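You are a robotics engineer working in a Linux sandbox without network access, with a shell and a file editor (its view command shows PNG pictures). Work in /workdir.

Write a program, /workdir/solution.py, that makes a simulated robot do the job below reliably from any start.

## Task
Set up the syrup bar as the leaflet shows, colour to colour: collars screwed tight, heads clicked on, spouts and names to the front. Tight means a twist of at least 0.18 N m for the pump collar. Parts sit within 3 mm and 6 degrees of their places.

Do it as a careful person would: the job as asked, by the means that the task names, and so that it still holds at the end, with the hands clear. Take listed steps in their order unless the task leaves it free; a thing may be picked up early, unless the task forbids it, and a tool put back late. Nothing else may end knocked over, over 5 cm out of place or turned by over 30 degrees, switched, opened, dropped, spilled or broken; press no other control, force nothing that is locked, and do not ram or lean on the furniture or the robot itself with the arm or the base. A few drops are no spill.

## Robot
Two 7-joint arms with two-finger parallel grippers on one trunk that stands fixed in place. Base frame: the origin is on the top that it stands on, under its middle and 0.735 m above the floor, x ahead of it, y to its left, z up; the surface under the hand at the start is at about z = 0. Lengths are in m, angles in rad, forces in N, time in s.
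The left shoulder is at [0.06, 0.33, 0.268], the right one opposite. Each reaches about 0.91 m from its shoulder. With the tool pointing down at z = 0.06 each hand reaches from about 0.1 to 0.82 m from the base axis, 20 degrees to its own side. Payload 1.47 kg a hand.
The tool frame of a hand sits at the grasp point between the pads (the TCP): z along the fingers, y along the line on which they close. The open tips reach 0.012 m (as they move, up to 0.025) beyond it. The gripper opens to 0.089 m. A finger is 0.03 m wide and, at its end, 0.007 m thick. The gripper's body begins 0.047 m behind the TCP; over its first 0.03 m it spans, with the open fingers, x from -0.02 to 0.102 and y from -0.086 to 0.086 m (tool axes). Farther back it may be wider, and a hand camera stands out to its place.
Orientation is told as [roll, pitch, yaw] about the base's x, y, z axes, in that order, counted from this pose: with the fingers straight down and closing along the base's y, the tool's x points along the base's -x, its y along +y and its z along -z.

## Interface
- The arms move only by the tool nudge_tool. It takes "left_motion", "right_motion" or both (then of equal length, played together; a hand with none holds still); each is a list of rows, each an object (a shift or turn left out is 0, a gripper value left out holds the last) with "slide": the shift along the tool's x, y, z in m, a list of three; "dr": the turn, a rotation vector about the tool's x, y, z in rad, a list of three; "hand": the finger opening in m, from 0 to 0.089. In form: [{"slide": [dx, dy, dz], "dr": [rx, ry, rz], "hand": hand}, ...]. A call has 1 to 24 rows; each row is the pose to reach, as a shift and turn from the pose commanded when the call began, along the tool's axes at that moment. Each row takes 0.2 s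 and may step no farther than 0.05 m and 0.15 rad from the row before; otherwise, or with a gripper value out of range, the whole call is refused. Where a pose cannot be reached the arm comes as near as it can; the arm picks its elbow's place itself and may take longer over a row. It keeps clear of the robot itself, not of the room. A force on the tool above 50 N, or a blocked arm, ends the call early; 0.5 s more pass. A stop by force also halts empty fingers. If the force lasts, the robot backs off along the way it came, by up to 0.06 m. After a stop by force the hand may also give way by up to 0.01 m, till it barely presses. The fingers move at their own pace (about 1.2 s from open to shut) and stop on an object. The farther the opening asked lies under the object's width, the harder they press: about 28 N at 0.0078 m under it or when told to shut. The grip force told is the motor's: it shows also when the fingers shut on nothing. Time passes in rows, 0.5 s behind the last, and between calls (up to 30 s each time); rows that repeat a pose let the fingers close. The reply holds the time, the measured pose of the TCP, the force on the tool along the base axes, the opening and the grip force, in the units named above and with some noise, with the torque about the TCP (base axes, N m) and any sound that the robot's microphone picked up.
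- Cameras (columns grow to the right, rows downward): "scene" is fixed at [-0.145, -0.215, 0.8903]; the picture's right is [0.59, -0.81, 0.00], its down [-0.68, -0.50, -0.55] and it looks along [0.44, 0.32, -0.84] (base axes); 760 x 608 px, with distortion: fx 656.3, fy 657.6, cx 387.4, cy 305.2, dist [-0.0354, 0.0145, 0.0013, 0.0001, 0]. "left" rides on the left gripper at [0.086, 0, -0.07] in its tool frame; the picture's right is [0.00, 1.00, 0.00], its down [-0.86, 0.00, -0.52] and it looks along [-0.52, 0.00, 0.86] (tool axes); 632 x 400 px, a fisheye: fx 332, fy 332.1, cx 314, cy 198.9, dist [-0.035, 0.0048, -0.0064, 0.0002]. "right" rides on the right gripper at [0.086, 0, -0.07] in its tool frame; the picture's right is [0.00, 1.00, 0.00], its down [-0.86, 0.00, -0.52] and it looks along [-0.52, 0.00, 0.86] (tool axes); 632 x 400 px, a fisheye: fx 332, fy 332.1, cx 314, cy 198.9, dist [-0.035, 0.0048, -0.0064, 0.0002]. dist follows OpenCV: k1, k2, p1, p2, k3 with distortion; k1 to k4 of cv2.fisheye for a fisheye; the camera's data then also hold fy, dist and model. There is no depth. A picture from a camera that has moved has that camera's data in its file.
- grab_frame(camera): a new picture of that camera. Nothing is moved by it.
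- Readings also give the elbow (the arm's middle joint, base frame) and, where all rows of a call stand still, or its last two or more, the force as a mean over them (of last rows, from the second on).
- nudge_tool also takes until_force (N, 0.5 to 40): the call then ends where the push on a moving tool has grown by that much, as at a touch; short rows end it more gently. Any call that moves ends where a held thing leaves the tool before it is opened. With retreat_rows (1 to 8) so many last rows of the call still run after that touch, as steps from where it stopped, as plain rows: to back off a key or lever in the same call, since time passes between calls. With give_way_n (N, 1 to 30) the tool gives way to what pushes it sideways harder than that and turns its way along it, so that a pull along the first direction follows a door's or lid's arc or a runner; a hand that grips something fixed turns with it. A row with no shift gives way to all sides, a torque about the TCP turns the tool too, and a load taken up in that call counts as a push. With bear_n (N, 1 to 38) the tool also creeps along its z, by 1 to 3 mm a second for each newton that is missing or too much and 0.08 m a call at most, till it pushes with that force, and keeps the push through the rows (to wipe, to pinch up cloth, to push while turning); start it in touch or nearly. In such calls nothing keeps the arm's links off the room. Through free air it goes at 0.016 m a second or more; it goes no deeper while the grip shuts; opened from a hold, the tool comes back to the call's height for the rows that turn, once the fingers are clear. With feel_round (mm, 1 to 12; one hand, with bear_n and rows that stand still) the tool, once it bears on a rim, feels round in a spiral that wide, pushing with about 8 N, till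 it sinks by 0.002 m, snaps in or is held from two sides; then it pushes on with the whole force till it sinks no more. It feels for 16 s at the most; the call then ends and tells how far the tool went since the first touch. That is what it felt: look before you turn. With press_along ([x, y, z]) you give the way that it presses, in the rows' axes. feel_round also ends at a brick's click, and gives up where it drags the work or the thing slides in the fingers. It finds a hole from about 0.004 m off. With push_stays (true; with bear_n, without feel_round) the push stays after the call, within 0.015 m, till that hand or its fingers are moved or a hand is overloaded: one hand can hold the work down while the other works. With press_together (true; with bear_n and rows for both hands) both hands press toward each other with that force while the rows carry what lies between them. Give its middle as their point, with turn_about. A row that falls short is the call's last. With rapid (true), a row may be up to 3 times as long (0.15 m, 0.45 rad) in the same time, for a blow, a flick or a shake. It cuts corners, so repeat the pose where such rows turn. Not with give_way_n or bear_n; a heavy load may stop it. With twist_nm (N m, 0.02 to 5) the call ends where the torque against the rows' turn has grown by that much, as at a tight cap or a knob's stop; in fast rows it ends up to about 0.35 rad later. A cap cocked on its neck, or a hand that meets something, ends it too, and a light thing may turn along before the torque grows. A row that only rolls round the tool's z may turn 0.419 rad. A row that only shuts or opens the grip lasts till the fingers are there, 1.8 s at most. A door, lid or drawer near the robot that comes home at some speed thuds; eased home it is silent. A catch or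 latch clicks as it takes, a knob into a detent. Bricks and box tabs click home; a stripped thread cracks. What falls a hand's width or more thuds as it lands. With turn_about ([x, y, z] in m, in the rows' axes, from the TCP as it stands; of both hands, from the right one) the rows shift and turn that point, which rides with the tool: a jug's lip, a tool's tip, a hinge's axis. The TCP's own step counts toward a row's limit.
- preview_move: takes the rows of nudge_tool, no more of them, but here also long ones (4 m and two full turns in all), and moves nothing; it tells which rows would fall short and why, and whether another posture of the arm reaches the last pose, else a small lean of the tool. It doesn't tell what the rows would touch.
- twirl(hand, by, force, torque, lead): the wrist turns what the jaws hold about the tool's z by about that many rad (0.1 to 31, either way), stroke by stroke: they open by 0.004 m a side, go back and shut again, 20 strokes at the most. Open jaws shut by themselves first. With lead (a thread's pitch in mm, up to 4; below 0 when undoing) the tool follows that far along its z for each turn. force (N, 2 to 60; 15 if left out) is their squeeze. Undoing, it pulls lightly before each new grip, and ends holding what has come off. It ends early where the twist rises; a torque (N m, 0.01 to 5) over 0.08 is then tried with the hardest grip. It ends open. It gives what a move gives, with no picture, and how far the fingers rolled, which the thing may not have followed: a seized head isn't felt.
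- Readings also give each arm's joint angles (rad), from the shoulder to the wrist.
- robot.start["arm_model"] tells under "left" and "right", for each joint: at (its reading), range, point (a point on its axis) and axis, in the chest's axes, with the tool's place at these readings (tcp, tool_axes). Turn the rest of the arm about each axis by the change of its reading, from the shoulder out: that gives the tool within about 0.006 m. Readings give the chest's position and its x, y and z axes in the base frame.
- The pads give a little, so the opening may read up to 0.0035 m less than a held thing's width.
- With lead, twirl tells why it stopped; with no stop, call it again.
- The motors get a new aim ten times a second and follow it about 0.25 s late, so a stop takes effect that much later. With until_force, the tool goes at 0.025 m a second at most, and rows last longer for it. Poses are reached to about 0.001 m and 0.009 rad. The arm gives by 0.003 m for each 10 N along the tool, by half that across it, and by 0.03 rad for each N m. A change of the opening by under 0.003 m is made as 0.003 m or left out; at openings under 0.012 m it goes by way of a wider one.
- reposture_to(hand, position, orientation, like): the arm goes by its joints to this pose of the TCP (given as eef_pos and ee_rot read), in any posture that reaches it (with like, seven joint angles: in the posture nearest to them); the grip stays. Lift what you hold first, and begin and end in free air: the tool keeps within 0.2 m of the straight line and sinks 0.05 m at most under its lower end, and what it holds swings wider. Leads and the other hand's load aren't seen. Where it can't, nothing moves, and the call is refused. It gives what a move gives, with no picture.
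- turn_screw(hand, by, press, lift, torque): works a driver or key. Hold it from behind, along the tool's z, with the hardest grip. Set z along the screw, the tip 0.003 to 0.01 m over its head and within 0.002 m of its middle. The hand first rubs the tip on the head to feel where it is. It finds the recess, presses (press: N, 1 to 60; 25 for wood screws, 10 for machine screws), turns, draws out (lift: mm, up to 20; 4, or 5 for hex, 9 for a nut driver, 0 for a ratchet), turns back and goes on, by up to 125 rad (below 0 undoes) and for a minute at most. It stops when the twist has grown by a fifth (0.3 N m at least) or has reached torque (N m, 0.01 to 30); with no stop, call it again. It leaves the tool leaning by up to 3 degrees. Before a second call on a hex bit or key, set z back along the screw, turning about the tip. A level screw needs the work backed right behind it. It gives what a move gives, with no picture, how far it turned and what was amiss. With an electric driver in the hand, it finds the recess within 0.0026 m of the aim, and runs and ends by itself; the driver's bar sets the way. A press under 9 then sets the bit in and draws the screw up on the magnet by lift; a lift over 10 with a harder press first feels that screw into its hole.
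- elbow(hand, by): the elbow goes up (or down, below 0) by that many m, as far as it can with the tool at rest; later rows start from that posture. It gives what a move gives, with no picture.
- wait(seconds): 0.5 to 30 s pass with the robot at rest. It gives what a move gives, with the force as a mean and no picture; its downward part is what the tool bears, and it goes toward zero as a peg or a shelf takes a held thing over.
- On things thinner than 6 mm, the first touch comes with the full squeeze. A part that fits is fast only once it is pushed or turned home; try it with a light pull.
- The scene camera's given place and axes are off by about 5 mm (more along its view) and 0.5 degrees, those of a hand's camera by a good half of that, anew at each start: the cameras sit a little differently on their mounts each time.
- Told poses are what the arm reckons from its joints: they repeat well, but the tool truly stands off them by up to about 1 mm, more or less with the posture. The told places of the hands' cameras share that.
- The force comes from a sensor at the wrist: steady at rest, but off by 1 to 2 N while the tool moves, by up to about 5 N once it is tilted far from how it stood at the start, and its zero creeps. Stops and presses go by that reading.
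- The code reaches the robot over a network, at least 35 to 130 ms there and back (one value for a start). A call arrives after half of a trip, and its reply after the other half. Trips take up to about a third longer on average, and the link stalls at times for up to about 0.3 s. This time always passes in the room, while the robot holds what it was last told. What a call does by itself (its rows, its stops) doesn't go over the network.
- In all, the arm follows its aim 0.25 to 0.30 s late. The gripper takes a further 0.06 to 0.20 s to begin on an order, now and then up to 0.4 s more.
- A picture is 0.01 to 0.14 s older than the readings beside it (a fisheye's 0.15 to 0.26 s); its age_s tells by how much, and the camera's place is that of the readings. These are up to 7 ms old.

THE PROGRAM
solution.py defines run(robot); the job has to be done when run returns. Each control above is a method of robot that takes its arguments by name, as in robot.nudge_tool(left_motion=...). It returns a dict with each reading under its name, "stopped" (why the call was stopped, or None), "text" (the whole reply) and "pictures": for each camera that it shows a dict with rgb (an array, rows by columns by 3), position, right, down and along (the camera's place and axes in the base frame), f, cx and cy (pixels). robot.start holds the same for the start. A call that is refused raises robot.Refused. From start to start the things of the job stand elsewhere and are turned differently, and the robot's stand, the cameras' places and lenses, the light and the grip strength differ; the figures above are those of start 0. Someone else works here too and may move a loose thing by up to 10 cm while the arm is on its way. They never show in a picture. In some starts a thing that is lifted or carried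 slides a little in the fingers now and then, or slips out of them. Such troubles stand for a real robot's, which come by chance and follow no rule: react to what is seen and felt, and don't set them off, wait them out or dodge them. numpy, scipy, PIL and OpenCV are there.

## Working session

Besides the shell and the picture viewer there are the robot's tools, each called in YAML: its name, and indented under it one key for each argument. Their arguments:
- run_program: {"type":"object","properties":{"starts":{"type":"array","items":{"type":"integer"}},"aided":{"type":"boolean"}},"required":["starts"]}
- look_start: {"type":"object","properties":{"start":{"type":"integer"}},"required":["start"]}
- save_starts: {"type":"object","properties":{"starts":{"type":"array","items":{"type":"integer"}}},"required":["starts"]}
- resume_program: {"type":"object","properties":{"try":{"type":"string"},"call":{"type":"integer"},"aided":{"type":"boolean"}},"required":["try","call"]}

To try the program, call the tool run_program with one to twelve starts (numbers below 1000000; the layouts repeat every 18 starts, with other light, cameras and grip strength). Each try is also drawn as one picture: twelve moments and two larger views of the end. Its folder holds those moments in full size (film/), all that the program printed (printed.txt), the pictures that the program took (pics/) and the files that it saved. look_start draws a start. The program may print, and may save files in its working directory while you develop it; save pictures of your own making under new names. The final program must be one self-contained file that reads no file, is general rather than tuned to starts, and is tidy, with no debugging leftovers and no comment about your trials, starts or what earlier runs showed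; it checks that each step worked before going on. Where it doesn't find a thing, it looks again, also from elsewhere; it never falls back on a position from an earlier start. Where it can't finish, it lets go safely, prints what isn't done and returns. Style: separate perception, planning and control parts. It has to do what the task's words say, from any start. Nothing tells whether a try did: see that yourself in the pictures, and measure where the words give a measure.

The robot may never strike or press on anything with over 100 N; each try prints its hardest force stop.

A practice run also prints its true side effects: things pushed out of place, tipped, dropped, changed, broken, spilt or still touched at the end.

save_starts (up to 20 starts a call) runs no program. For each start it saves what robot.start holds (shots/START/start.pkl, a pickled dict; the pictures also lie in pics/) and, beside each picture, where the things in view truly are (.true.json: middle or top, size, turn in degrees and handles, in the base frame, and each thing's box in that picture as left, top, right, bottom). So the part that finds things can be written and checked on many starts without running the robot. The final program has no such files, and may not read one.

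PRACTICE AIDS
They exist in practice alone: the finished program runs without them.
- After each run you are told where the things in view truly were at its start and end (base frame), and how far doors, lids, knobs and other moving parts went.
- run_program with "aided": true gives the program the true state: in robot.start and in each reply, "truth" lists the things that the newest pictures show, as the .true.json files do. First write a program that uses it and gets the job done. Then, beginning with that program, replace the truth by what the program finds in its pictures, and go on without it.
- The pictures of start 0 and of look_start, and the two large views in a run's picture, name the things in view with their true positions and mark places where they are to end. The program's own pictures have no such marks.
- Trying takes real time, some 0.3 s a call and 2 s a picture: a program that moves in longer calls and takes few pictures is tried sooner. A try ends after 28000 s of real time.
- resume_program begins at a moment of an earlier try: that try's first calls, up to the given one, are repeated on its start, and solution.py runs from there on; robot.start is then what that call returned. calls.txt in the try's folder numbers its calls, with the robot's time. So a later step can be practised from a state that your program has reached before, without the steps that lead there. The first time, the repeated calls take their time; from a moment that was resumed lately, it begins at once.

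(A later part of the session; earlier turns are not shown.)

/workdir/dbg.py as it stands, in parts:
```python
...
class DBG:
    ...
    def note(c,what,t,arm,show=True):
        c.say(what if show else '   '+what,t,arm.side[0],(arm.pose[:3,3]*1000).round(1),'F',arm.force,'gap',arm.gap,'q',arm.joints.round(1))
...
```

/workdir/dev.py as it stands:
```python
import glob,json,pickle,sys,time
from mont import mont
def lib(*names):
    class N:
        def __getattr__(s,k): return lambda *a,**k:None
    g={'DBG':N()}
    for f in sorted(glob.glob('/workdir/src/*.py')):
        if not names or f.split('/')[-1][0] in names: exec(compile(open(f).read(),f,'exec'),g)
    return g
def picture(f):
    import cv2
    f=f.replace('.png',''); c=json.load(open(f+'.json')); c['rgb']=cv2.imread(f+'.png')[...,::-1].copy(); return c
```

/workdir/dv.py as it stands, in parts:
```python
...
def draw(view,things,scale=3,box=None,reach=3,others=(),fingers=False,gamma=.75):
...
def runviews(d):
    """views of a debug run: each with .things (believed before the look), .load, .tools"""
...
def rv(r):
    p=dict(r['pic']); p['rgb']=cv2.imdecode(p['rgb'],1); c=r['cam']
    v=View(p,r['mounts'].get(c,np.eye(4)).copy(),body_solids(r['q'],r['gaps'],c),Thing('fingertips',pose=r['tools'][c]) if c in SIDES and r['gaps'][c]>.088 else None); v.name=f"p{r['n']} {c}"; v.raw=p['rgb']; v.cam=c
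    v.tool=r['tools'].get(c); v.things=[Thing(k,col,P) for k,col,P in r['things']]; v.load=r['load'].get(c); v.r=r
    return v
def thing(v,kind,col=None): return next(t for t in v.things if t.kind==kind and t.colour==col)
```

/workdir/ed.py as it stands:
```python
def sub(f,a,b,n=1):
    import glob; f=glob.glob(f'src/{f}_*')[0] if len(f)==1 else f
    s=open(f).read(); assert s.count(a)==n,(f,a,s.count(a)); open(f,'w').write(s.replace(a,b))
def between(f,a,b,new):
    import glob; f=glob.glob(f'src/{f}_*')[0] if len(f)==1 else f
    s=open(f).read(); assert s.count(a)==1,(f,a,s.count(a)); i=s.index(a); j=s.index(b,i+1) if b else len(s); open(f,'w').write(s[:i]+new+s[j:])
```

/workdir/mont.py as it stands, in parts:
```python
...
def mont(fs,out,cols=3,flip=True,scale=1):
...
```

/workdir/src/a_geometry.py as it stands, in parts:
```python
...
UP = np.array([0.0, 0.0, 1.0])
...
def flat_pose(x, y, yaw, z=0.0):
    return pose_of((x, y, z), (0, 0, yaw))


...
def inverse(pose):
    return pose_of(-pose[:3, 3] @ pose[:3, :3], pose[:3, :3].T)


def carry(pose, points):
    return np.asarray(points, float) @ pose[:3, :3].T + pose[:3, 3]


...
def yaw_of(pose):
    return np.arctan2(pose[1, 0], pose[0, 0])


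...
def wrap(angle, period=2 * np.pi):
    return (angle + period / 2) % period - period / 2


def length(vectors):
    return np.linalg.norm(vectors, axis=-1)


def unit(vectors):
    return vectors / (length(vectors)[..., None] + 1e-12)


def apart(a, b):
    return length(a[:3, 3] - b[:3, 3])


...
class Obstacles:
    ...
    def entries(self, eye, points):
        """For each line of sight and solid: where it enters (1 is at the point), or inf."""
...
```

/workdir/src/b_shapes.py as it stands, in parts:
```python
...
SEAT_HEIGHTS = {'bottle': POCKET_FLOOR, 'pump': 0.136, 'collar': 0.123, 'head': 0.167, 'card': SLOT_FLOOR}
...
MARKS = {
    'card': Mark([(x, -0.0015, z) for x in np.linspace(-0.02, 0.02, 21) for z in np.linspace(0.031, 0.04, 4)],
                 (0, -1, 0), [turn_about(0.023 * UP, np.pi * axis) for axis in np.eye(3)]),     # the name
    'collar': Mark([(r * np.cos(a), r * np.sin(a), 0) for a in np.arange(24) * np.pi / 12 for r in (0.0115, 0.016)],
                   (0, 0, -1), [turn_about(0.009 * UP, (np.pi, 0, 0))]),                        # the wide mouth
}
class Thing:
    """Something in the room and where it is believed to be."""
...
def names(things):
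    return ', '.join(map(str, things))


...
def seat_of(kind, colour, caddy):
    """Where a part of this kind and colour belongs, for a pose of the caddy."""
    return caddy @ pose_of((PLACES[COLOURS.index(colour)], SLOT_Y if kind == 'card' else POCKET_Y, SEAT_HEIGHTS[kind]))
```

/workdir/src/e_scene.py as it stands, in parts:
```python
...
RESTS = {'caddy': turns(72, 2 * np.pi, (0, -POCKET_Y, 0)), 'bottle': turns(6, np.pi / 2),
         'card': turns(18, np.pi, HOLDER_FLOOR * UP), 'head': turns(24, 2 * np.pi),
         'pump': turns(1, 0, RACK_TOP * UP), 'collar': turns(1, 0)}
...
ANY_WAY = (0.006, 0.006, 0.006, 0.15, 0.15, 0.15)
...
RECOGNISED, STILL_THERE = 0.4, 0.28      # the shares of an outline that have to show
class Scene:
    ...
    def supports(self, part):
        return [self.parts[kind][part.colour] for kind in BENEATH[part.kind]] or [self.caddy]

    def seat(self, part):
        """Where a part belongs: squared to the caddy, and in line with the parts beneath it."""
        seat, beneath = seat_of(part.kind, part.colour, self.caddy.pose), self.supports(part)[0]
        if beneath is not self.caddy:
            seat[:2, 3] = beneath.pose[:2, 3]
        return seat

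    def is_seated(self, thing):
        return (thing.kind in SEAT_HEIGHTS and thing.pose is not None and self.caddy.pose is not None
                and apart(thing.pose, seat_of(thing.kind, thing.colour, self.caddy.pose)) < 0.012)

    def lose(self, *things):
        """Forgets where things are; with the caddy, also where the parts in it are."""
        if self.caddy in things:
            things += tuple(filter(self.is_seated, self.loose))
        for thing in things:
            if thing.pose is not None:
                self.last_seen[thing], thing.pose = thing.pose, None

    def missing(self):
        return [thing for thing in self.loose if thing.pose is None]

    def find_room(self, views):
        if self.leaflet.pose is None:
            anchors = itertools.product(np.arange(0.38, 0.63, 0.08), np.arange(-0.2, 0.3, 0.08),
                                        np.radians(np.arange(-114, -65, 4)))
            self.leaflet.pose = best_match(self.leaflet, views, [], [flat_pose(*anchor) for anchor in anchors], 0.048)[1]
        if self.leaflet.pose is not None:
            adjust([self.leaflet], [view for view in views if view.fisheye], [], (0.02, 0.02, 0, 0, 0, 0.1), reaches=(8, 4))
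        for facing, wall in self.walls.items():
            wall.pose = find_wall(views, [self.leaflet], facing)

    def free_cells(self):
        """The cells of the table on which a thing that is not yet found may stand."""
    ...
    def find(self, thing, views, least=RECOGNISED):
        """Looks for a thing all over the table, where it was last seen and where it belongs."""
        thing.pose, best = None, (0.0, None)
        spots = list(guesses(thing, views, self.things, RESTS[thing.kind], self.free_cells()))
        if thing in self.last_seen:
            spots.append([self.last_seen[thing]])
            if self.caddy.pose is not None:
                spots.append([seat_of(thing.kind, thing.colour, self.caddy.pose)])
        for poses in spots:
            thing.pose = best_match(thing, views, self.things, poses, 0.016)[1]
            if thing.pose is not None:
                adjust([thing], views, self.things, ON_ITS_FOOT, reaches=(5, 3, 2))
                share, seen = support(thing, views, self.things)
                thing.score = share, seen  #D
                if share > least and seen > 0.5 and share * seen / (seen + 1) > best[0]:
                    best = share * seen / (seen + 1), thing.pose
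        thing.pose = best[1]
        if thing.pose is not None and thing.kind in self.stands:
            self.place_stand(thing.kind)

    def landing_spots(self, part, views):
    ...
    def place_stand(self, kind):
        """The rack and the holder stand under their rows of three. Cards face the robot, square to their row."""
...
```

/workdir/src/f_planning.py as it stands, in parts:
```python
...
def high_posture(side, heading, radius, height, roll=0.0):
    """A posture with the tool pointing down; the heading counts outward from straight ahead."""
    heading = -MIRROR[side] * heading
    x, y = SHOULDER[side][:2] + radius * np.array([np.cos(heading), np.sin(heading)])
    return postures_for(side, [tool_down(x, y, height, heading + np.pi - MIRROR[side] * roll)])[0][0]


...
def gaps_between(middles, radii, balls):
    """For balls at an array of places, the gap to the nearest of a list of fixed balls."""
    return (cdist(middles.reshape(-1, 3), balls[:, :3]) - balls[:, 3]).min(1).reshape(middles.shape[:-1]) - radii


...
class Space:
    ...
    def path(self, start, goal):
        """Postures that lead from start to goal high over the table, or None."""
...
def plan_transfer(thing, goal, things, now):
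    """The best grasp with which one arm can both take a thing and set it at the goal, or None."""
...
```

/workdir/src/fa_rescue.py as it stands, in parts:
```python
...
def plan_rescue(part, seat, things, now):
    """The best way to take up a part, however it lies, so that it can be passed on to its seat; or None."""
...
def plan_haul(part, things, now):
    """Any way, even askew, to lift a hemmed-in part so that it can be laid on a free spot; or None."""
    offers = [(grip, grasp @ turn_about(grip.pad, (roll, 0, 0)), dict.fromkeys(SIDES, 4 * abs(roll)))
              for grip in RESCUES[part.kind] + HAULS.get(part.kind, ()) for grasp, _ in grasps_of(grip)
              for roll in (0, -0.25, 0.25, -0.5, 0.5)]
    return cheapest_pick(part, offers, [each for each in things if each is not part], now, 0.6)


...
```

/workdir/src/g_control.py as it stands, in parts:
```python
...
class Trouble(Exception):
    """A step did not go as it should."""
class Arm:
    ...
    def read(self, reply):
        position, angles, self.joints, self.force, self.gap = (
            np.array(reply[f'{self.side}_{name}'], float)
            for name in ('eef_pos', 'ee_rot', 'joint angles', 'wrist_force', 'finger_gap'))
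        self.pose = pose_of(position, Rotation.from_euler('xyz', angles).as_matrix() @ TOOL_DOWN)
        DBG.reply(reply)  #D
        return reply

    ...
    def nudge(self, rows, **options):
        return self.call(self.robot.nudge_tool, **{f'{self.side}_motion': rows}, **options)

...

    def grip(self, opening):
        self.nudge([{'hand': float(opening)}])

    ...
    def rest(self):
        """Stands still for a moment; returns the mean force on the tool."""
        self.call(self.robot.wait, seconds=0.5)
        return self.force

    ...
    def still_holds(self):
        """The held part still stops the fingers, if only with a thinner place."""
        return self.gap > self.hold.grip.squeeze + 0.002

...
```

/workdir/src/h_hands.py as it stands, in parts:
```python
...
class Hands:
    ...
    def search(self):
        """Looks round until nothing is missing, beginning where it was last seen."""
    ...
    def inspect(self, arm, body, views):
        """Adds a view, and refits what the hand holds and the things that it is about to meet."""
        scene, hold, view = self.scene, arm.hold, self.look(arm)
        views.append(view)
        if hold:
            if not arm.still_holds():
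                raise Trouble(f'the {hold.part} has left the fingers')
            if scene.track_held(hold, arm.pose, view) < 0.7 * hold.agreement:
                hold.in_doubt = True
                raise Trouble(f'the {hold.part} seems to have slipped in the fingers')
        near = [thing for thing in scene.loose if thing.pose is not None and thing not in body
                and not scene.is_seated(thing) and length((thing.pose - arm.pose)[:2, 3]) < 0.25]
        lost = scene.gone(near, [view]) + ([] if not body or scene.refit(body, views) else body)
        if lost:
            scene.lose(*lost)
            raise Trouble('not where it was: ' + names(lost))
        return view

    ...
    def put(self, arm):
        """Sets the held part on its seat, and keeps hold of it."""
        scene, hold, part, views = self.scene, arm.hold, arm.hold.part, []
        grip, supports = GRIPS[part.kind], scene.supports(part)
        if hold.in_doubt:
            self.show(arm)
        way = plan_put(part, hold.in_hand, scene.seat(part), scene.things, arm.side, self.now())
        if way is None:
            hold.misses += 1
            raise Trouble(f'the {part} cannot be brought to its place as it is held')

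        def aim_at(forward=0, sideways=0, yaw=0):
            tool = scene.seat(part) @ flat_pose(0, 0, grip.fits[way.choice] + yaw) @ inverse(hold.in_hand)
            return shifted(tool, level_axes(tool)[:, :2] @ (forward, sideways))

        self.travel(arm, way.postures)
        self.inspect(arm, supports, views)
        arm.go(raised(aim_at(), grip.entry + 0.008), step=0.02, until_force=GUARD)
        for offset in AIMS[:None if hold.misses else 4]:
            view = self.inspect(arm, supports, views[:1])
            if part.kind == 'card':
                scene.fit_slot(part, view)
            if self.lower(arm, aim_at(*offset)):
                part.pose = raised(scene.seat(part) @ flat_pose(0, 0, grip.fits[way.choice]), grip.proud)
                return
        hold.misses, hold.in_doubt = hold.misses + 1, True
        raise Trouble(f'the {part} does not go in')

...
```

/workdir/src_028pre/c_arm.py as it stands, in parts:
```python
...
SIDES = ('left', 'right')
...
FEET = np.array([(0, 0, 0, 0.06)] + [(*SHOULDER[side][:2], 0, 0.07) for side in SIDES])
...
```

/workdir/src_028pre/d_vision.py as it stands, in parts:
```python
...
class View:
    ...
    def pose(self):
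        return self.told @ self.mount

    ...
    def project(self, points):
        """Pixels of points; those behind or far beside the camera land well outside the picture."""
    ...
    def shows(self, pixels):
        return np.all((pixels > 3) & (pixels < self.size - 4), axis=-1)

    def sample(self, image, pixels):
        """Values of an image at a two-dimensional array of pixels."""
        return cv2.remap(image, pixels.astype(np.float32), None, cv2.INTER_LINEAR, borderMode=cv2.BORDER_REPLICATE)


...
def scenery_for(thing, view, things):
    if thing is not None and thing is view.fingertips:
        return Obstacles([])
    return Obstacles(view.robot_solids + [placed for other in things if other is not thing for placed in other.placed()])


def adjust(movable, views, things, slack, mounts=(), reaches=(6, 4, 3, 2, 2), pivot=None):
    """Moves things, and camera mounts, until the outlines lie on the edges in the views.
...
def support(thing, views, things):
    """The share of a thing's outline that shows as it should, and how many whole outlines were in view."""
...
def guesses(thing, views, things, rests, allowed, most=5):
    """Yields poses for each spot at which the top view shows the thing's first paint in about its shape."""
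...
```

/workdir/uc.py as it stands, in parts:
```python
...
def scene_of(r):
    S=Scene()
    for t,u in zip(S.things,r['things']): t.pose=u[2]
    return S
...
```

```bash
cd /workdir && cat > x.py <<'EOF'
from dv import *
import re
for d in sorted(glob.glob('runs/01[5-9]*')+glob.glob('runs/02[0138]*')):
    if not os.path.exists(d+'/log.txt'): continue
    L=open(d+'/log.txt').read().split('\n')
    for i,l in enumerate(L):
        if 'not where it was' in l:
            name=l.split('was: ')[1].split(',')[0]
            tr=lambda ls:[(re.search(r'(\[[^\]]*\])[^\[]*err',x)[1],re.search(r'true (\S+)',x)[1]) for x in ls if re.search(rf'(fit|found) {name}',x) and 'true' in x]
            print(d[5:],l[:5],name,[x[1] for x in tr(L[:i])[-3:]],tr(L[:i])[-1:],tr(L[i:])[:1],[x[11:] for x in L[max(i-6,0):i] if 'MOVED' in x and name.split()[-1] in x][-1:])
EOF
python3 x.py | sed 's/  */ /g' | cut -c1-260
```

```text
016_start16 969 red pump ['-120.0', '-120.0', '-120.0'] [('[491.3 455.6 120.2]', '-120.0')] [('[491.4 456.2 120. ]', '-120.0')] []
016_start16 1040 red pump ['-120.0', '-120.0', '-120.0'] [('[491.4 456. 120. ]', '-120.0')] [] []
017_start16 318 yellow pump ['-120.0', '-120.0', '-120.0'] [('[428.9 348.9 120. ]', '-120.0')] [('[429.1 349.2 120. ]', '-120.0')] []
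017_start16 393 red pump ['-120.0', '-120.0', '-120.0'] [('[491.5 456.3 120. ]', '-120.0')] [('[491.7 456.4 120. ]', '-120.0')] []
017_start16 422 red pump ['-120.0', '-120.0', '-120.0'] [('[491.6 456.3 120. ]', '-120.0')] [] []
017_start3 260 red pump ['-110.0', '-110.0', '-110.0'] [('[444. 475.4 120. ]', '-110.0')] [('[444. 475.6 120. ]', '-110.0')] []
017_start3 286 yellow pump ['-110.0', '-110.0'] [('[401.5 359.2 120. ]', '-110.0')] [('[401.4 359.2 120. ]', '-110.0')] []
017_start3 354 red pump ['-110.0', '-110.0', '-110.0'] [('[444.2 475.6 120. ]', '-110.0')] [] []
018_start108 133 caddy ['170.0', '170.0'] [('[270. 172.7 0. ]', '170.0')] [] []
018_start110 210 yellow collar [] [] [('[239.4 -86.9 -0. ]', '-91.0')] []
018_start110 548 green collar ['-76.0', '-76.0', '-76.0'] [('[168.9 -53.7 -0. ]', '-76.0')] [('[ 164.8 -158. -0. ]', '-84.0')] ['MOVED pump collar [0.169, -0.054, 0.009] -> [0.134, -0.001, 0.009] -76.0 0']
018_start114 950 red head ['-92.0', '-92.0', '-92.0'] [('[223.5 -68.1 -0. ]', '-92.0')] [('[222.1 -69.3 -0. ]', '-92.0')] []
018_start114 983 red head ['-92.0', '-92.0', '-92.0'] [('[221.2 -71.3 -0. ]', '-92.0')] [('[222.4 -68.9 -0. ]', '-92.0')] []
018_start114 1013 red head ['-92.0', '-92.0', '-92.0'] [('[221.3 -70.9 0. ]', '-92.0')] [('[222.3 -68.5 -0. ]', '-92.0')] []
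018_start114 1043 red head ['-92.0', '-92.0', '-92.0'] [('[221.3 -70.9 0. ]', '-92.0')] [('[222.4 -68.9 -0. ]', '-92.0')] []
018_start114 1072 red head ['-92.0', '-92.0', '-92.0'] [('[223.3 -68.2 -0. ]', '-92.0')] [] []
018_start120 875 yellow pump ['-117.0', '-117.0', '-111.0'] [('[325.8 205. 136. ]', '-111.0')] [] []
019_start128 496 green collar ['-91.0', '-76.0'] [('[238.1 -85.1 0. ]', '-76.0')] [('[ 324.5 -116.3 -0. ]', '-88.0')] ['MOVED pump collar [0.239, -0.087, 0.009] -> [0.324, -0.118, 0.009] -88.0 0']
023_start121 448 yellow collar ['-128.0', '-126.0'] [('[ 183.7 -164.8 -0. ]', '-126.0')] [('[ 201.1 -239.2 -0. ]', '-126.0')] ['MOVED pump collar [0.201, -0.293, 0.009] -> [0.2, -0.24, 0.009] -126.0 0']
023_start131 676 yellow collar ['-99.0', '-99.0', '-119.0'] [('[198.4 44.1 0. ]', '-119.0')] [('[196.3 40.7 0. ]', '-119.0')] []
023_start131 983 yellow collar ['-99.0', '-119.0', '-119.0'] [('[196.3 40.7 0. ]', '-119.0')] [('[197.4 43.4 0. ]', '-119.0')] []
023_start131 1220 yellow collar ['-119.0', '150.0', '150.0'] [('[100.6 620.4 0. ]', '150.0')] [('[197.3 40.1 0. ]', '-119.0')] []
023_start131 1318 yellow collar ['-119.0', '150.0', '150.0'] [('[101.6 621.8 -0. ]', '150.0')] [('[789.2 505. 0. ]', '4.0')] []
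023_start131 1524 yellow collar ['-119.0', '150.0', '150.0'] [('[101.1 621.8 -0. ]', '150.0')] [] []
023_start165 955 green head ['-82.0', '-96.0'] [('[ 367.1 -100.5 0. ]', '-96.0')] [('[392.9 -8.9 -0. ]', '-96.0')] ['MOVED green pump head [0.351, -0.103, 0.012] -> [0.376, -0.008, 0.012] -96.0 0']
023_start177 1028 green head ['-109.0', '-116.0'] [('[371.6 -59.9 0. ]', '-116.0')] [('[356.6 33.7 -0. ]', '-116.0')] ['MOVED green pump head [0.356, -0.055, 0.012] -> [0.343, 0.04, 0.012] -116.0 0']
023_start179 885 yellow head ['-111.0', '-121.0'] [('[292.8 -33.9 -0. ]', '-121.0')] [('[314.7 42.8 -0. ]', '-121.0')] ['MOVED yellow pump head [0.277, -0.029, 0.012] -> [0.301, 0.051, 0.012] -121.0 0']
028_start181 419 yellow collar ['-92.0', '-93.0'] [('[ 127.3 -144.3 -0. ]', '-93.0')] [('[ 67.9 -84.8 -0. ]', '-93.0')] ['MOVED pump collar [0.136, -0.044, 0.009] -> [0.067, -0.084, 0.009] -93.0 0']
028_start193 1596 caddy ['9.0', '9.0', '9.0'] [('[321.9 57.8 -0. ]', '9.0')] [('[320. 38.7 0. ]', '9.0')] []
```

```bash
cd /workdir && cat > x.py <<'EOF'
from ed import *
sub('e',"""        thing.pose, best = None, (0.0, None)
        spots = list(guesses(thing, views, self.things, RESTS[thing.kind], self.free_cells()))
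""","""        thing.pose, best, rests = None, (0.0, None), RESTS[thing.kind]
        if thing is self.caddy and thing in self.last_seen:     # once filled, it looks alike both ways round
            rests = [rest for rest in rests if rest[:3, 0] @ self.last_seen[thing][:3, 0] > 0]
        spots = list(guesses(thing, views, self.things, rests, self.free_cells()))
""")
sub('g',"""    def grip(self, opening):
""","""    def feel_down(self):
        \"\"\"Bears down with what the hand holds, and circles until that sinks into its seat.\"\"\"
        self.nudge([{}] * 3, bear_n=6, feel_round=2.5, press_along=(-UP @ self.pose[:3, :3]).tolist())

    def grip(self, opening):
""")
between('h',"AIMS = ","GUARD = ","""AIMS = np.array([(0, 0, 0), (0, 0, 0), (1.5, 0, 0), (-1.5, 0, 0), (0, 1.5, 2.5), (0, -1.5, -2.5)]) * [0.001, 0.001, np.pi / 180]
""")
sub('h',"AIMS[:None if hold.misses else 4]","AIMS[:None if hold.misses else 2]")
sub('h',"""        if not arm.still_holds():
            raise Trouble(f'the {part} has left the fingers')
        reached = arm.pose
""","""        if stopped and arm.still_holds() and grip.proud + grip.spare <= (arm.pose - aim)[2, 3] < 0.03:
            arm.feel_down()
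            DBG.note(f'felt {(arm.pose - aim)[2, 3] * 1000:.1f}', part, arm)  #D
        if not arm.still_holds():
            raise Trouble(f'the {part} has left the fingers')
        reached = arm.pose
""")
EOF
python3 x.py; cat > x.py <<'EOF'
from uc import *
R={r['n']:r for r in runviews('028_start193')}
S=scene_of(R[168]); S.lose(S.caddy); print(names(S.missing())); views=[]; held=S.parts['card']['red']
P0={t:S.last_seen.get(t) for t in S.loose}
for n in range(177,184):
    v=rv(R[n]); views.append(v)
    for t in S.missing() if len(views)>1 else ():
        if t is held: continue
        S.find(t,views,RECOGNISED+.15*(len(views)<5))
        if t.pose is not None: print(n,t,((t.pose-P0[t])[:3,3]*1000).round(1),np.degrees(wrap(yaw_of(t.pose)-yaw_of(P0[t]))).round())
print(names(S.missing()))
EOF
python3 x.py
```

```text
caddy, yellow bottle, red bottle, green bottle, yellow card, red card, green card, yellow head, red head, green head, yellow pump, red pump, green pump, yellow collar, red collar, green collar
178 red bottle [ 0.3  0.8 -0. ] -0.0
178 yellow head [ 0.4 -0.9  0. ] -0.0
178 red head [-0.1  0.8  0. ] 1.0
178 green head [ 0.4 -0.7  0. ] 1.0
178 yellow collar [ 1.  -0.5 -0. ] 0.0
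178 red collar [0.4 1.3 0. ] -0.0
178 green collar [ 0.6 -1.1  0. ] -1.0
179 yellow bottle [1.6 0.  0. ] 0.0
179 green bottle [ 0.4 -0.9  0. ] 1.0
179 yellow card [ -2.5  -1.2 -19. ] -180.0
179 green card [ 0.5 -0.2  0. ] -0.0
180 caddy [ 0.1 -0.3  0. ] -0.0
183 green pump [ 2.1 -0.1  0. ] -0.0
red card, yellow pump, red pump
```

```bash
cd /workdir && cat > x2.py <<'EOF'
from ed import *
between('e',"    def is_seated(self, thing):","    def missing(self):","""    def is_seated(self, thing):
        return self.caddy.pose is not None and is_at_seat(thing, self.caddy.pose)

    def lose(self, *things):
        for thing in things:
            if thing.pose is not None:
                self.last_seen[thing], thing.pose = thing.pose, None

""")
sub('b',"""SEAT_HEIGHTS[kind]))
""","""SEAT_HEIGHTS[kind]))


def is_at_seat(thing, caddy):
    return (thing.kind in SEAT_HEIGHTS and thing.pose is not None
            and apart(thing.pose, seat_of(thing.kind, thing.colour, caddy)) < 0.012)
""")
sub('e',"""        if thing.pose is not None and thing.kind in self.stands:
            self.place_stand(thing.kind)
""","""        if thing.pose is not None:
            self.follow_up(thing)

    def follow_up(self, thing):
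        \"\"\"Places what goes with a thing that has been found: its stand, its load, or what it hides beneath it.\"\"\"
        if thing.kind in self.stands:
            self.place_stand(thing.kind)
        if thing is self.caddy and thing in self.last_seen:
            for part in self.loose:
                if is_at_seat(part, self.last_seen[thing]):
                    part.pose = thing.pose @ inverse(self.last_seen[thing]) @ part.pose
        for beneath in self.supports(thing) if self.is_seated(thing) else ():
            if beneath.pose is None:
                beneath.pose = self.last_seen.get(beneath)
""")
EOF
python3 x2.py; python3 x.py; sed -i "s/S.lose(S.caddy);/S.lose(*[S.parts[k][c] for k in KINDS for c in COLOURS[::2]]);/" x.py; python3 x.py
```

```text
caddy, red card
178 caddy [ 0.3 -0.4  0. ] -0.0
red card
yellow bottle, green bottle, yellow card, red card, green card, yellow head, green head, yellow pump, green pump, yellow collar, green collar
178 yellow bottle [ 1.4 -0.3  0. ] -0.0
178 green bottle [ 0.9 -1.2  0. ] 2.0
178 yellow card [-0.8  1.8  0. ] 0.0
178 green card [ 0.4 -0.1  0. ] -0.0
178 yellow head [ 0.4 -1.   0. ] -0.0
178 green head [ 0.  -0.7  0. ] 2.0
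178 yellow collar [ 0.9 -0.5  0. ] -3.0
178 green collar [ 0.6 -1.1  0. ] 1.0
red card
```

```bash
cd /workdir && cat > x.py <<'EOF'
from uc import *
now={h:high_posture(h,.8,.3,.42) for h in SIDES}
caddy=Thing('caddy',None,flat_pose(.32,.17,-1.57))
for kind in ('collar','head','bottle'):
    print(kind)
    for x in (.16,.13,.11,.09,.07,.04,.01):
        row=''
        for y in np.arange(-.27,.28,.03):
            p=Thing(kind,'red',flat_pose(x,y,-1.57)); seat=seat_of(kind,'red',caddy.pose)
            if gaps_between(np.array([[x,y,0]]),.02,FEET)[0]<0: row+=' #'; continue
            row+=' .' if plan_transfer(p,seat,[caddy],now) else ' r' if plan_rescue(p,seat,[caddy],now) else ' h' if plan_haul(p,[caddy],now) else ' X'
        print(x,row,flush=True)
EOF
time python3 x.py
```

```text
collar
0.16  . . . . . . . . . . . . . . . . . . .
0.13  . . . . . . . . . . . . . . . . . . .
0.11  # . . . . . . . . . . . . . . . . . #
0.09  # . . . . . . . . X . . . . . . . . #
0.07  # X . . . . . . # # # . . . . . . X #
0.04  # X . . . . . # # # # # . . . . . X #
0.01  # . . . . . . # # # # # . . . . . . #
head
0.16  . . . . . . . . . . . . . . . . . . .
0.13  h . . . . . . . . . . . . . . . . . h
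0.11  # h . . . . . . . . . . . . . . . h #
0.09  # X . . . . . . X X X . . . . . . X #
0.07  # X . . . . . X # # # X . . . . . X #
0.04  # X . . . . X # # # # # X . . . . X #
0.01  # h . . . . X # # # # # X . . . . h #
bottle
0.16  . . . . . . . . . . . . . . . . . . .
0.13  h . . . . . . . . . . . . . . . . . h
0.11  # . . . . . . . . . . . . . . . . . #
0.09  # . . . . . . h h . h h . . . . . . #
0.07  # . . . . . . h # # # h . . . . . . #
0.04  # . . . . . . # # # # # . . . . . . #
0.01  # . . . . . . # # # # # . . . . . . #
real	2m4.262s
user	2m3.229s
sys	0m1.146s
```

```bash
cd /workdir && for n in 180 187 188 193; do echo == $n; grep -B3 -A9 "TROUBLE.*left the tool" runs/028_start$n/log.txt | grep -E "MOVED|found|took|TROUBLE|sidestep|spot" | sed 's/ q \[.*//; s/  */ /g; s/<run_path>.Trouble: //' | cut -c1-130; done; cat rs.py
```

```text
== 180
 1108 p118 took yellow card l [423.3 -86.8 53.6] F [-0.3 0.1 0.3] gap 0.0521
 1112 p118 TROUBLE the left hand did not get through: stopped in row 6 (left hand): the held thing left the tool; the commanded po
 1169 p129 spot yellow card [ 0.432 -0.088 0.035] 0.13
 1208 p132 found yellow card 0.65 [430.9 -86.1 51.4] 173 err [-0.4 0.1 0.5] true -86.0 7
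 1236 p135 took yellow card r [429.8 -86.4 56.3] F [ 0. -0.4 0.1] gap 0.0521
 1238 p135 sidestep [0. 0. 0.]
 1246 p135 MOVED yellow name card [0.456, -0.191, 0.391] -> [0.356, -0.082, 0.366] -164.0 40
 1430 p160 took green card l [418.6 -7.2 53.3] F [0.3 0. 0.4] gap 0.0521
 1434 p160 MOVED green name card [0.431, -0.006, 0.057] -> [0.437, -0.098, 0.04] -87.0 54
 1434 p160 TROUBLE the left hand did not get through: stopped in row 7 (left hand): the held thing left the tool; the commanded po
 1500 p171 spot green card [ 0.44 -0.08 0.02] 0.09
 1540 p174 found green card 0.76 [435.4 -76. 11.4] 15 err [-0.2 0.2 -0.4] true -86.0 15
 1572 p177 took green card l [423.4 -89.4 57.5] F [-0.1 0.6 0.2] gap 0.0521
 1574 p177 sidestep [0. 0. 0.]
== 187
 560 p71 took red collar l [205.5 -43.8 26.9] F [-0.5 -0.2 0.1] gap 0.0372
 565 p71 MOVED pump collar [0.132, -0.044, 0.009] -> [0.144, -0.092, 0.014] 101.0 162
 565 p71 TROUBLE the left arm was stopped: stopped (left hand): the held thing left the tool; the commanded pose is now the measur
 566 p71 MOVED pump collar [0.144, -0.092, 0.014] -> [0.146, -0.099, 0.009] 106.0 180
 622 p82 spot red collar [ 0.144 -0.1 0.005] 0.33
 678 p85 found red collar 0.63 [146.2 -99.3 18. ] 180 err [ 0.2 -0.3 0. ] true 106.0 180
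 705 p88 took red collar l [145.6 -99. 26.8] F [-0.9 -0.3 -0.2] gap 0.0369
 706 p88 MOVED pump collar [0.144, -0.092, 0.014] -> [0.146, -0.099, 0.039] 106.0 180
== 188
 938 p98 took red head l [324.2 -2.2 27.7] F [0.1 0. 0.3] gap 0.0256
 942 p98 TROUBLE the left hand did not get through: stopped in row 7 (left hand): the held thing left the tool; the commanded pose
 1006 p109 spot red head [ 0.288 -0.036 0.02 ] 0.57
 1051 p112 found red head 0.86 [288.5 -36.8 0. ] 0 err [-0.8 -0.4 0. ] true -117.0 0
 1076 p115 took green head l [320.9 -71.6 28. ] F [0.4 0.1 0.2] gap 0.0256
== 193
 174 p22 took red bottle l [558.4 339.1 87.7] F [-0.1 -0.6 -0.1] gap 0.0496
 177 p22 MOVED red syrup bottle [0.558, 0.339, 0.091] -> [0.641, 0.334, 0.025] 86.0 90
 177 p22 TROUBLE the left hand did not get through: stopped in row 4 (left hand): the held thing left the tool; the commanded pose
 233 p33 spot red bottle [0.616 0.336 0.035] 0.43
 266 p36 found red bottle 0.51 [580.1 336.9 24.7] 90 err [-0.1 -1.1 -0.3] true 86.0 90
 294 p39 took red bottle l [616.2 335.4 33.5] F [-0.2 -0.2 0.3] gap 0.0496
 296 p39 MOVED red syrup bottle [0.641, 0.334, 0.025] -> [0.641, 0.334, 0.054] 86.0 90
 296 p39 sidestep [-30. 0. 0.]
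 298 p39 MOVED red syrup bottle [0.641, 0.334, 0.054] -> [0.611, 0.334, 0.054] 86.0 90
 997 p100 took yellow head r [ 362.9 -266. 27.8] F [ 1. -0.3 0.1] gap 0.0256
 1002 p100 MOVED yellow name card [0.419, -0.199, 0.028] -> [0.422, -0.199, 0.028] -91.0 7
 1002 p100 TROUBLE the right arm was stopped: stopped (right hand): the held thing left the tool; the commanded pose is now the me
 1055 p111 spot yellow head [ 0.328 -0.204 0.02 ] 0.58
 1104 p114 found yellow head 0.83 [ 327.4 -205.1 0. ] 0 err [-0.6 -0.4 0. ] true -89.0 0
 1134 p117 took yellow head l [ 327.3 -205.7 28.1] F [-1.2 -0.8 -0.2] gap 0.0256
 1135 p117 sidestep [0. 0. 0.]
"""feasibility of rescues on the fallen parts of run 026"""
from dv import *
import time
def cases(starts=(9,10,11,12,13,14)):
    for s in starts:
        R=runviews(f'026_start{s}'); first=next(r for r in R if r['things'] and r['things'][1][2] is not None and r['n']>10)
        final=pickle.load(open(max(glob.glob(f'runs/026_start{s}/snap*'),key=lambda f:float(f.split('snap')[1][:-4])),'rb'))['poses']
        for i in range(1,16):
            if final[i] is None or tilt_of(final[i])<.1: continue
            S=Scene()
            for t,u in zip(S.things,first['things']): t.pose=u[2]
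            p=S.things[i]; p.pose=final[i]
            for t in S.loose[1:]:
                if KINDS.index(t.kind)<KINDS.index(p.kind): t.pose=seat_of(t.kind,t.colour,S.caddy.pose)
            yield s,S,p
NOW={h:high_posture(h,.8,.3,.42) for h in SIDES}
def desc(kind,grip,grasp): return f"g{RESCUES[kind].index(grip)}/{np.degrees(np.arccos(-(inverse(pose_of(turn=grip.end))@grasp)[2,2])):.0f}"
if __name__=='__main__':
  for s,S,p in cases():
    if sys.argv[1:] and p.kind not in sys.argv[1:]: continue
    t0=time.time(); T=plan_rescue(p,S.seat(p),S.things,NOW); out=f'{s} {p} tilt {np.degrees(tilt_of(p.pose)):.0f} {(p.pose[:3,3]*1000).round()}'
    if T:
        out+=f' {T.price:.1f}: {T.pick.side[0]} {desc(p.kind,T.grip,T.grasp)} {T.pick.price:.1f}'; side,grip,g=T.pick.side,T.grip,T.grasp; p.pose=None
        for _ in range(4):
            if grip.fits: break
            M=plan_pass(p,grip,inverse(g),S.seat(p),S.things,side,NOW)
            if not M: out+=' NOPASS'; break
            side,grip,g=other(side),M.grip,M.grasp; out+=f' > {side[0]} {desc(p.kind,grip,g)} {M.price:.1f}'
    else: out+=' NONE '+str({h:round(float(v.min()),1) for h,v in prices_to_seat(p.kind,S.seat(p),S.others(p)).items()})
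    print(out,f'{time.time()-t0:.0f}s',flush=True)
```

```bash
cd /workdir && cat > x.py <<'EOF'
from dv import *
import collections
mark=MARKS['card']; D=collections.defaultdict(list); ims=[]
for d in sorted(glob.glob('runs/028*')+glob.glob('runs/023*')):
    for r in runviews(d[5:]):
        if r['cam'] not in SIDES or r['n']<95: continue
        cards=[(c,r['tools'][h]@ih) for h,(k,c,ih) in r['load'].items() if k=='card']+[(c,P) for k,c,P in r['things'] if k=='card' and P is not None and apart(P,r['tools'][r['cam']])<.25]
        if not cards or r['n']%2: continue
        v=rv(r)
        for c,P in cards:
            t=Thing('card',c,P); others=[o for o in v.things if (o.kind,o.colour)!=('card',c)]
            adjust([t],[v],others,ANY_WAY,reaches=(4,3))
            if support(t,[v],others)[0]<.8 or '180' in d: continue
            for k,pose in enumerate([t.pose]+[t.pose@f for f in mark.flips]):
                pts=carry(pose,mark.points); eye=v.pose[:3,3]; px=v.project(pts)
                seen=v.shows(px)&np.all(scenery_for(t,v,others).entries(eye,pts)>.98,axis=1); cos=unit(eye-pts.mean(0))@pose[:3,:3]@mark.normal
                if seen.mean()>.6 and cos>.3:
                    rgb=v.sample(v.rgb,px[None,seen])[0]; sp=lambda a:np.ptp(np.percentile(a,(12,88),axis=0),axis=0)
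                    L=np.log(v.sample(v.rgb,px[None])[0].mean(1)+8).reshape(21,4); hp=(L-cv2.blur(L,(1,7)))[seen.reshape(21,4)]
                    far=length(eye-pts.mean(0))
                    D[c,k==0,far>.2].append((sp(np.log(rgb[:,1]+8)),sp(np.log(rgb.mean(1)+8)),sp(np.log(rgb+30)).max(),sp(hp)))
                    if k==0 and len(ims)<12 and far<.15 and r['n']%10==0: ims.append(draw(v,[t],2,330))
for k in sorted(D):
    a=np.array(D[k]); print(k,len(a),*[np.percentile(a[:,i],(0,5,50,95,100)) for i in range(4)])
mont(ims,'v/a.png',4,False,.8)
EOF
time python3 x.py
```

```text
('green', False, np.False_) 79 [0.04 0.06 0.3  0.77 0.87] [0.04 0.06 0.49 0.99 1.05] [0.04 0.05 0.61 0.86 0.91] [0.01 0.02 0.04 0.07 0.38]
('green', False, np.True_) 15 [0.17 0.19 0.42 0.63 0.64] [0.11 0.3  0.58 0.79 0.84] [0.14 0.4  0.62 0.78 0.8 ] [0.02 0.02 0.04 0.05 0.06]
('green', True, np.False_) 90 [0.35 0.38 0.45 0.52 0.59] [0.5  0.54 0.65 0.72 0.76] [0.45 0.49 0.6  0.75 0.79] [0.39 0.52 0.62 0.72 1.  ]
('green', True, np.True_) 23 [0.22 0.22 0.34 0.37 0.4 ] [0.29 0.29 0.44 0.53 0.58] [0.27 0.28 0.42 0.56 0.57] [0.25 0.26 0.4  0.47 0.48]
('red', False, np.False_) 73 [0.03 0.06 0.19 1.47 1.61] [0.02 0.04 0.11 1.03 1.27] [0.03 0.04 0.12 0.96 1.01] [0.01 0.02 0.04 0.07 0.08]
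('red', False, np.True_) 9 [0.07 0.09 0.96 1.13 1.16] [0.05 0.06 0.6  0.84 0.86] [0.05 0.06 0.68 0.86 0.86] [0.01 0.02 0.03 0.05 0.05]
('red', True, np.False_) 122 [0.53 0.67 0.96 1.26 1.38] [0.39 0.49 0.64 0.77 0.82] [0.4  0.51 0.68 0.94 1.01] [0.35 0.39 0.47 0.59 0.64]
('red', True, np.True_) 8 [0.4  0.44 0.67 0.94 1.03] [0.29 0.31 0.46 0.64 0.71] [0.36 0.39 0.54 0.64 0.65] [0.14 0.16 0.26 0.39 0.41]
('yellow', False, np.False_) 64 [0.04 0.05 0.11 0.68 0.86] [0.03 0.04 0.13 0.76 0.89] [0.04 0.06 0.24 0.88 0.92] [0.01 0.01 0.03 0.06 0.07]
('yellow', False, np.True_) 6 [0.05 0.07 0.25 0.41 0.44] [0.04 0.07 0.33 0.5  0.53] [0.06 0.17 0.77 0.88 0.89] [0.02 0.02 0.03 0.06 0.06]
('yellow', True, np.False_) 102 [0.26 0.38 0.58 0.85 1.06] [0.25 0.36 0.54 0.75 0.93] [0.25 0.34 0.46 0.61 0.76] [0.17 0.28 0.39 0.61 0.81]
('yellow', True, np.True_) 25 [0.26 0.34 0.42 0.73 0.78] [0.24 0.32 0.41 0.68 0.72] [0.27 0.27 0.4  0.61 0.63] [0.19 0.2  0.29 0.58 0.64]
real	0m17.352s
user	0m15.350s
sys	0m0.741s
```

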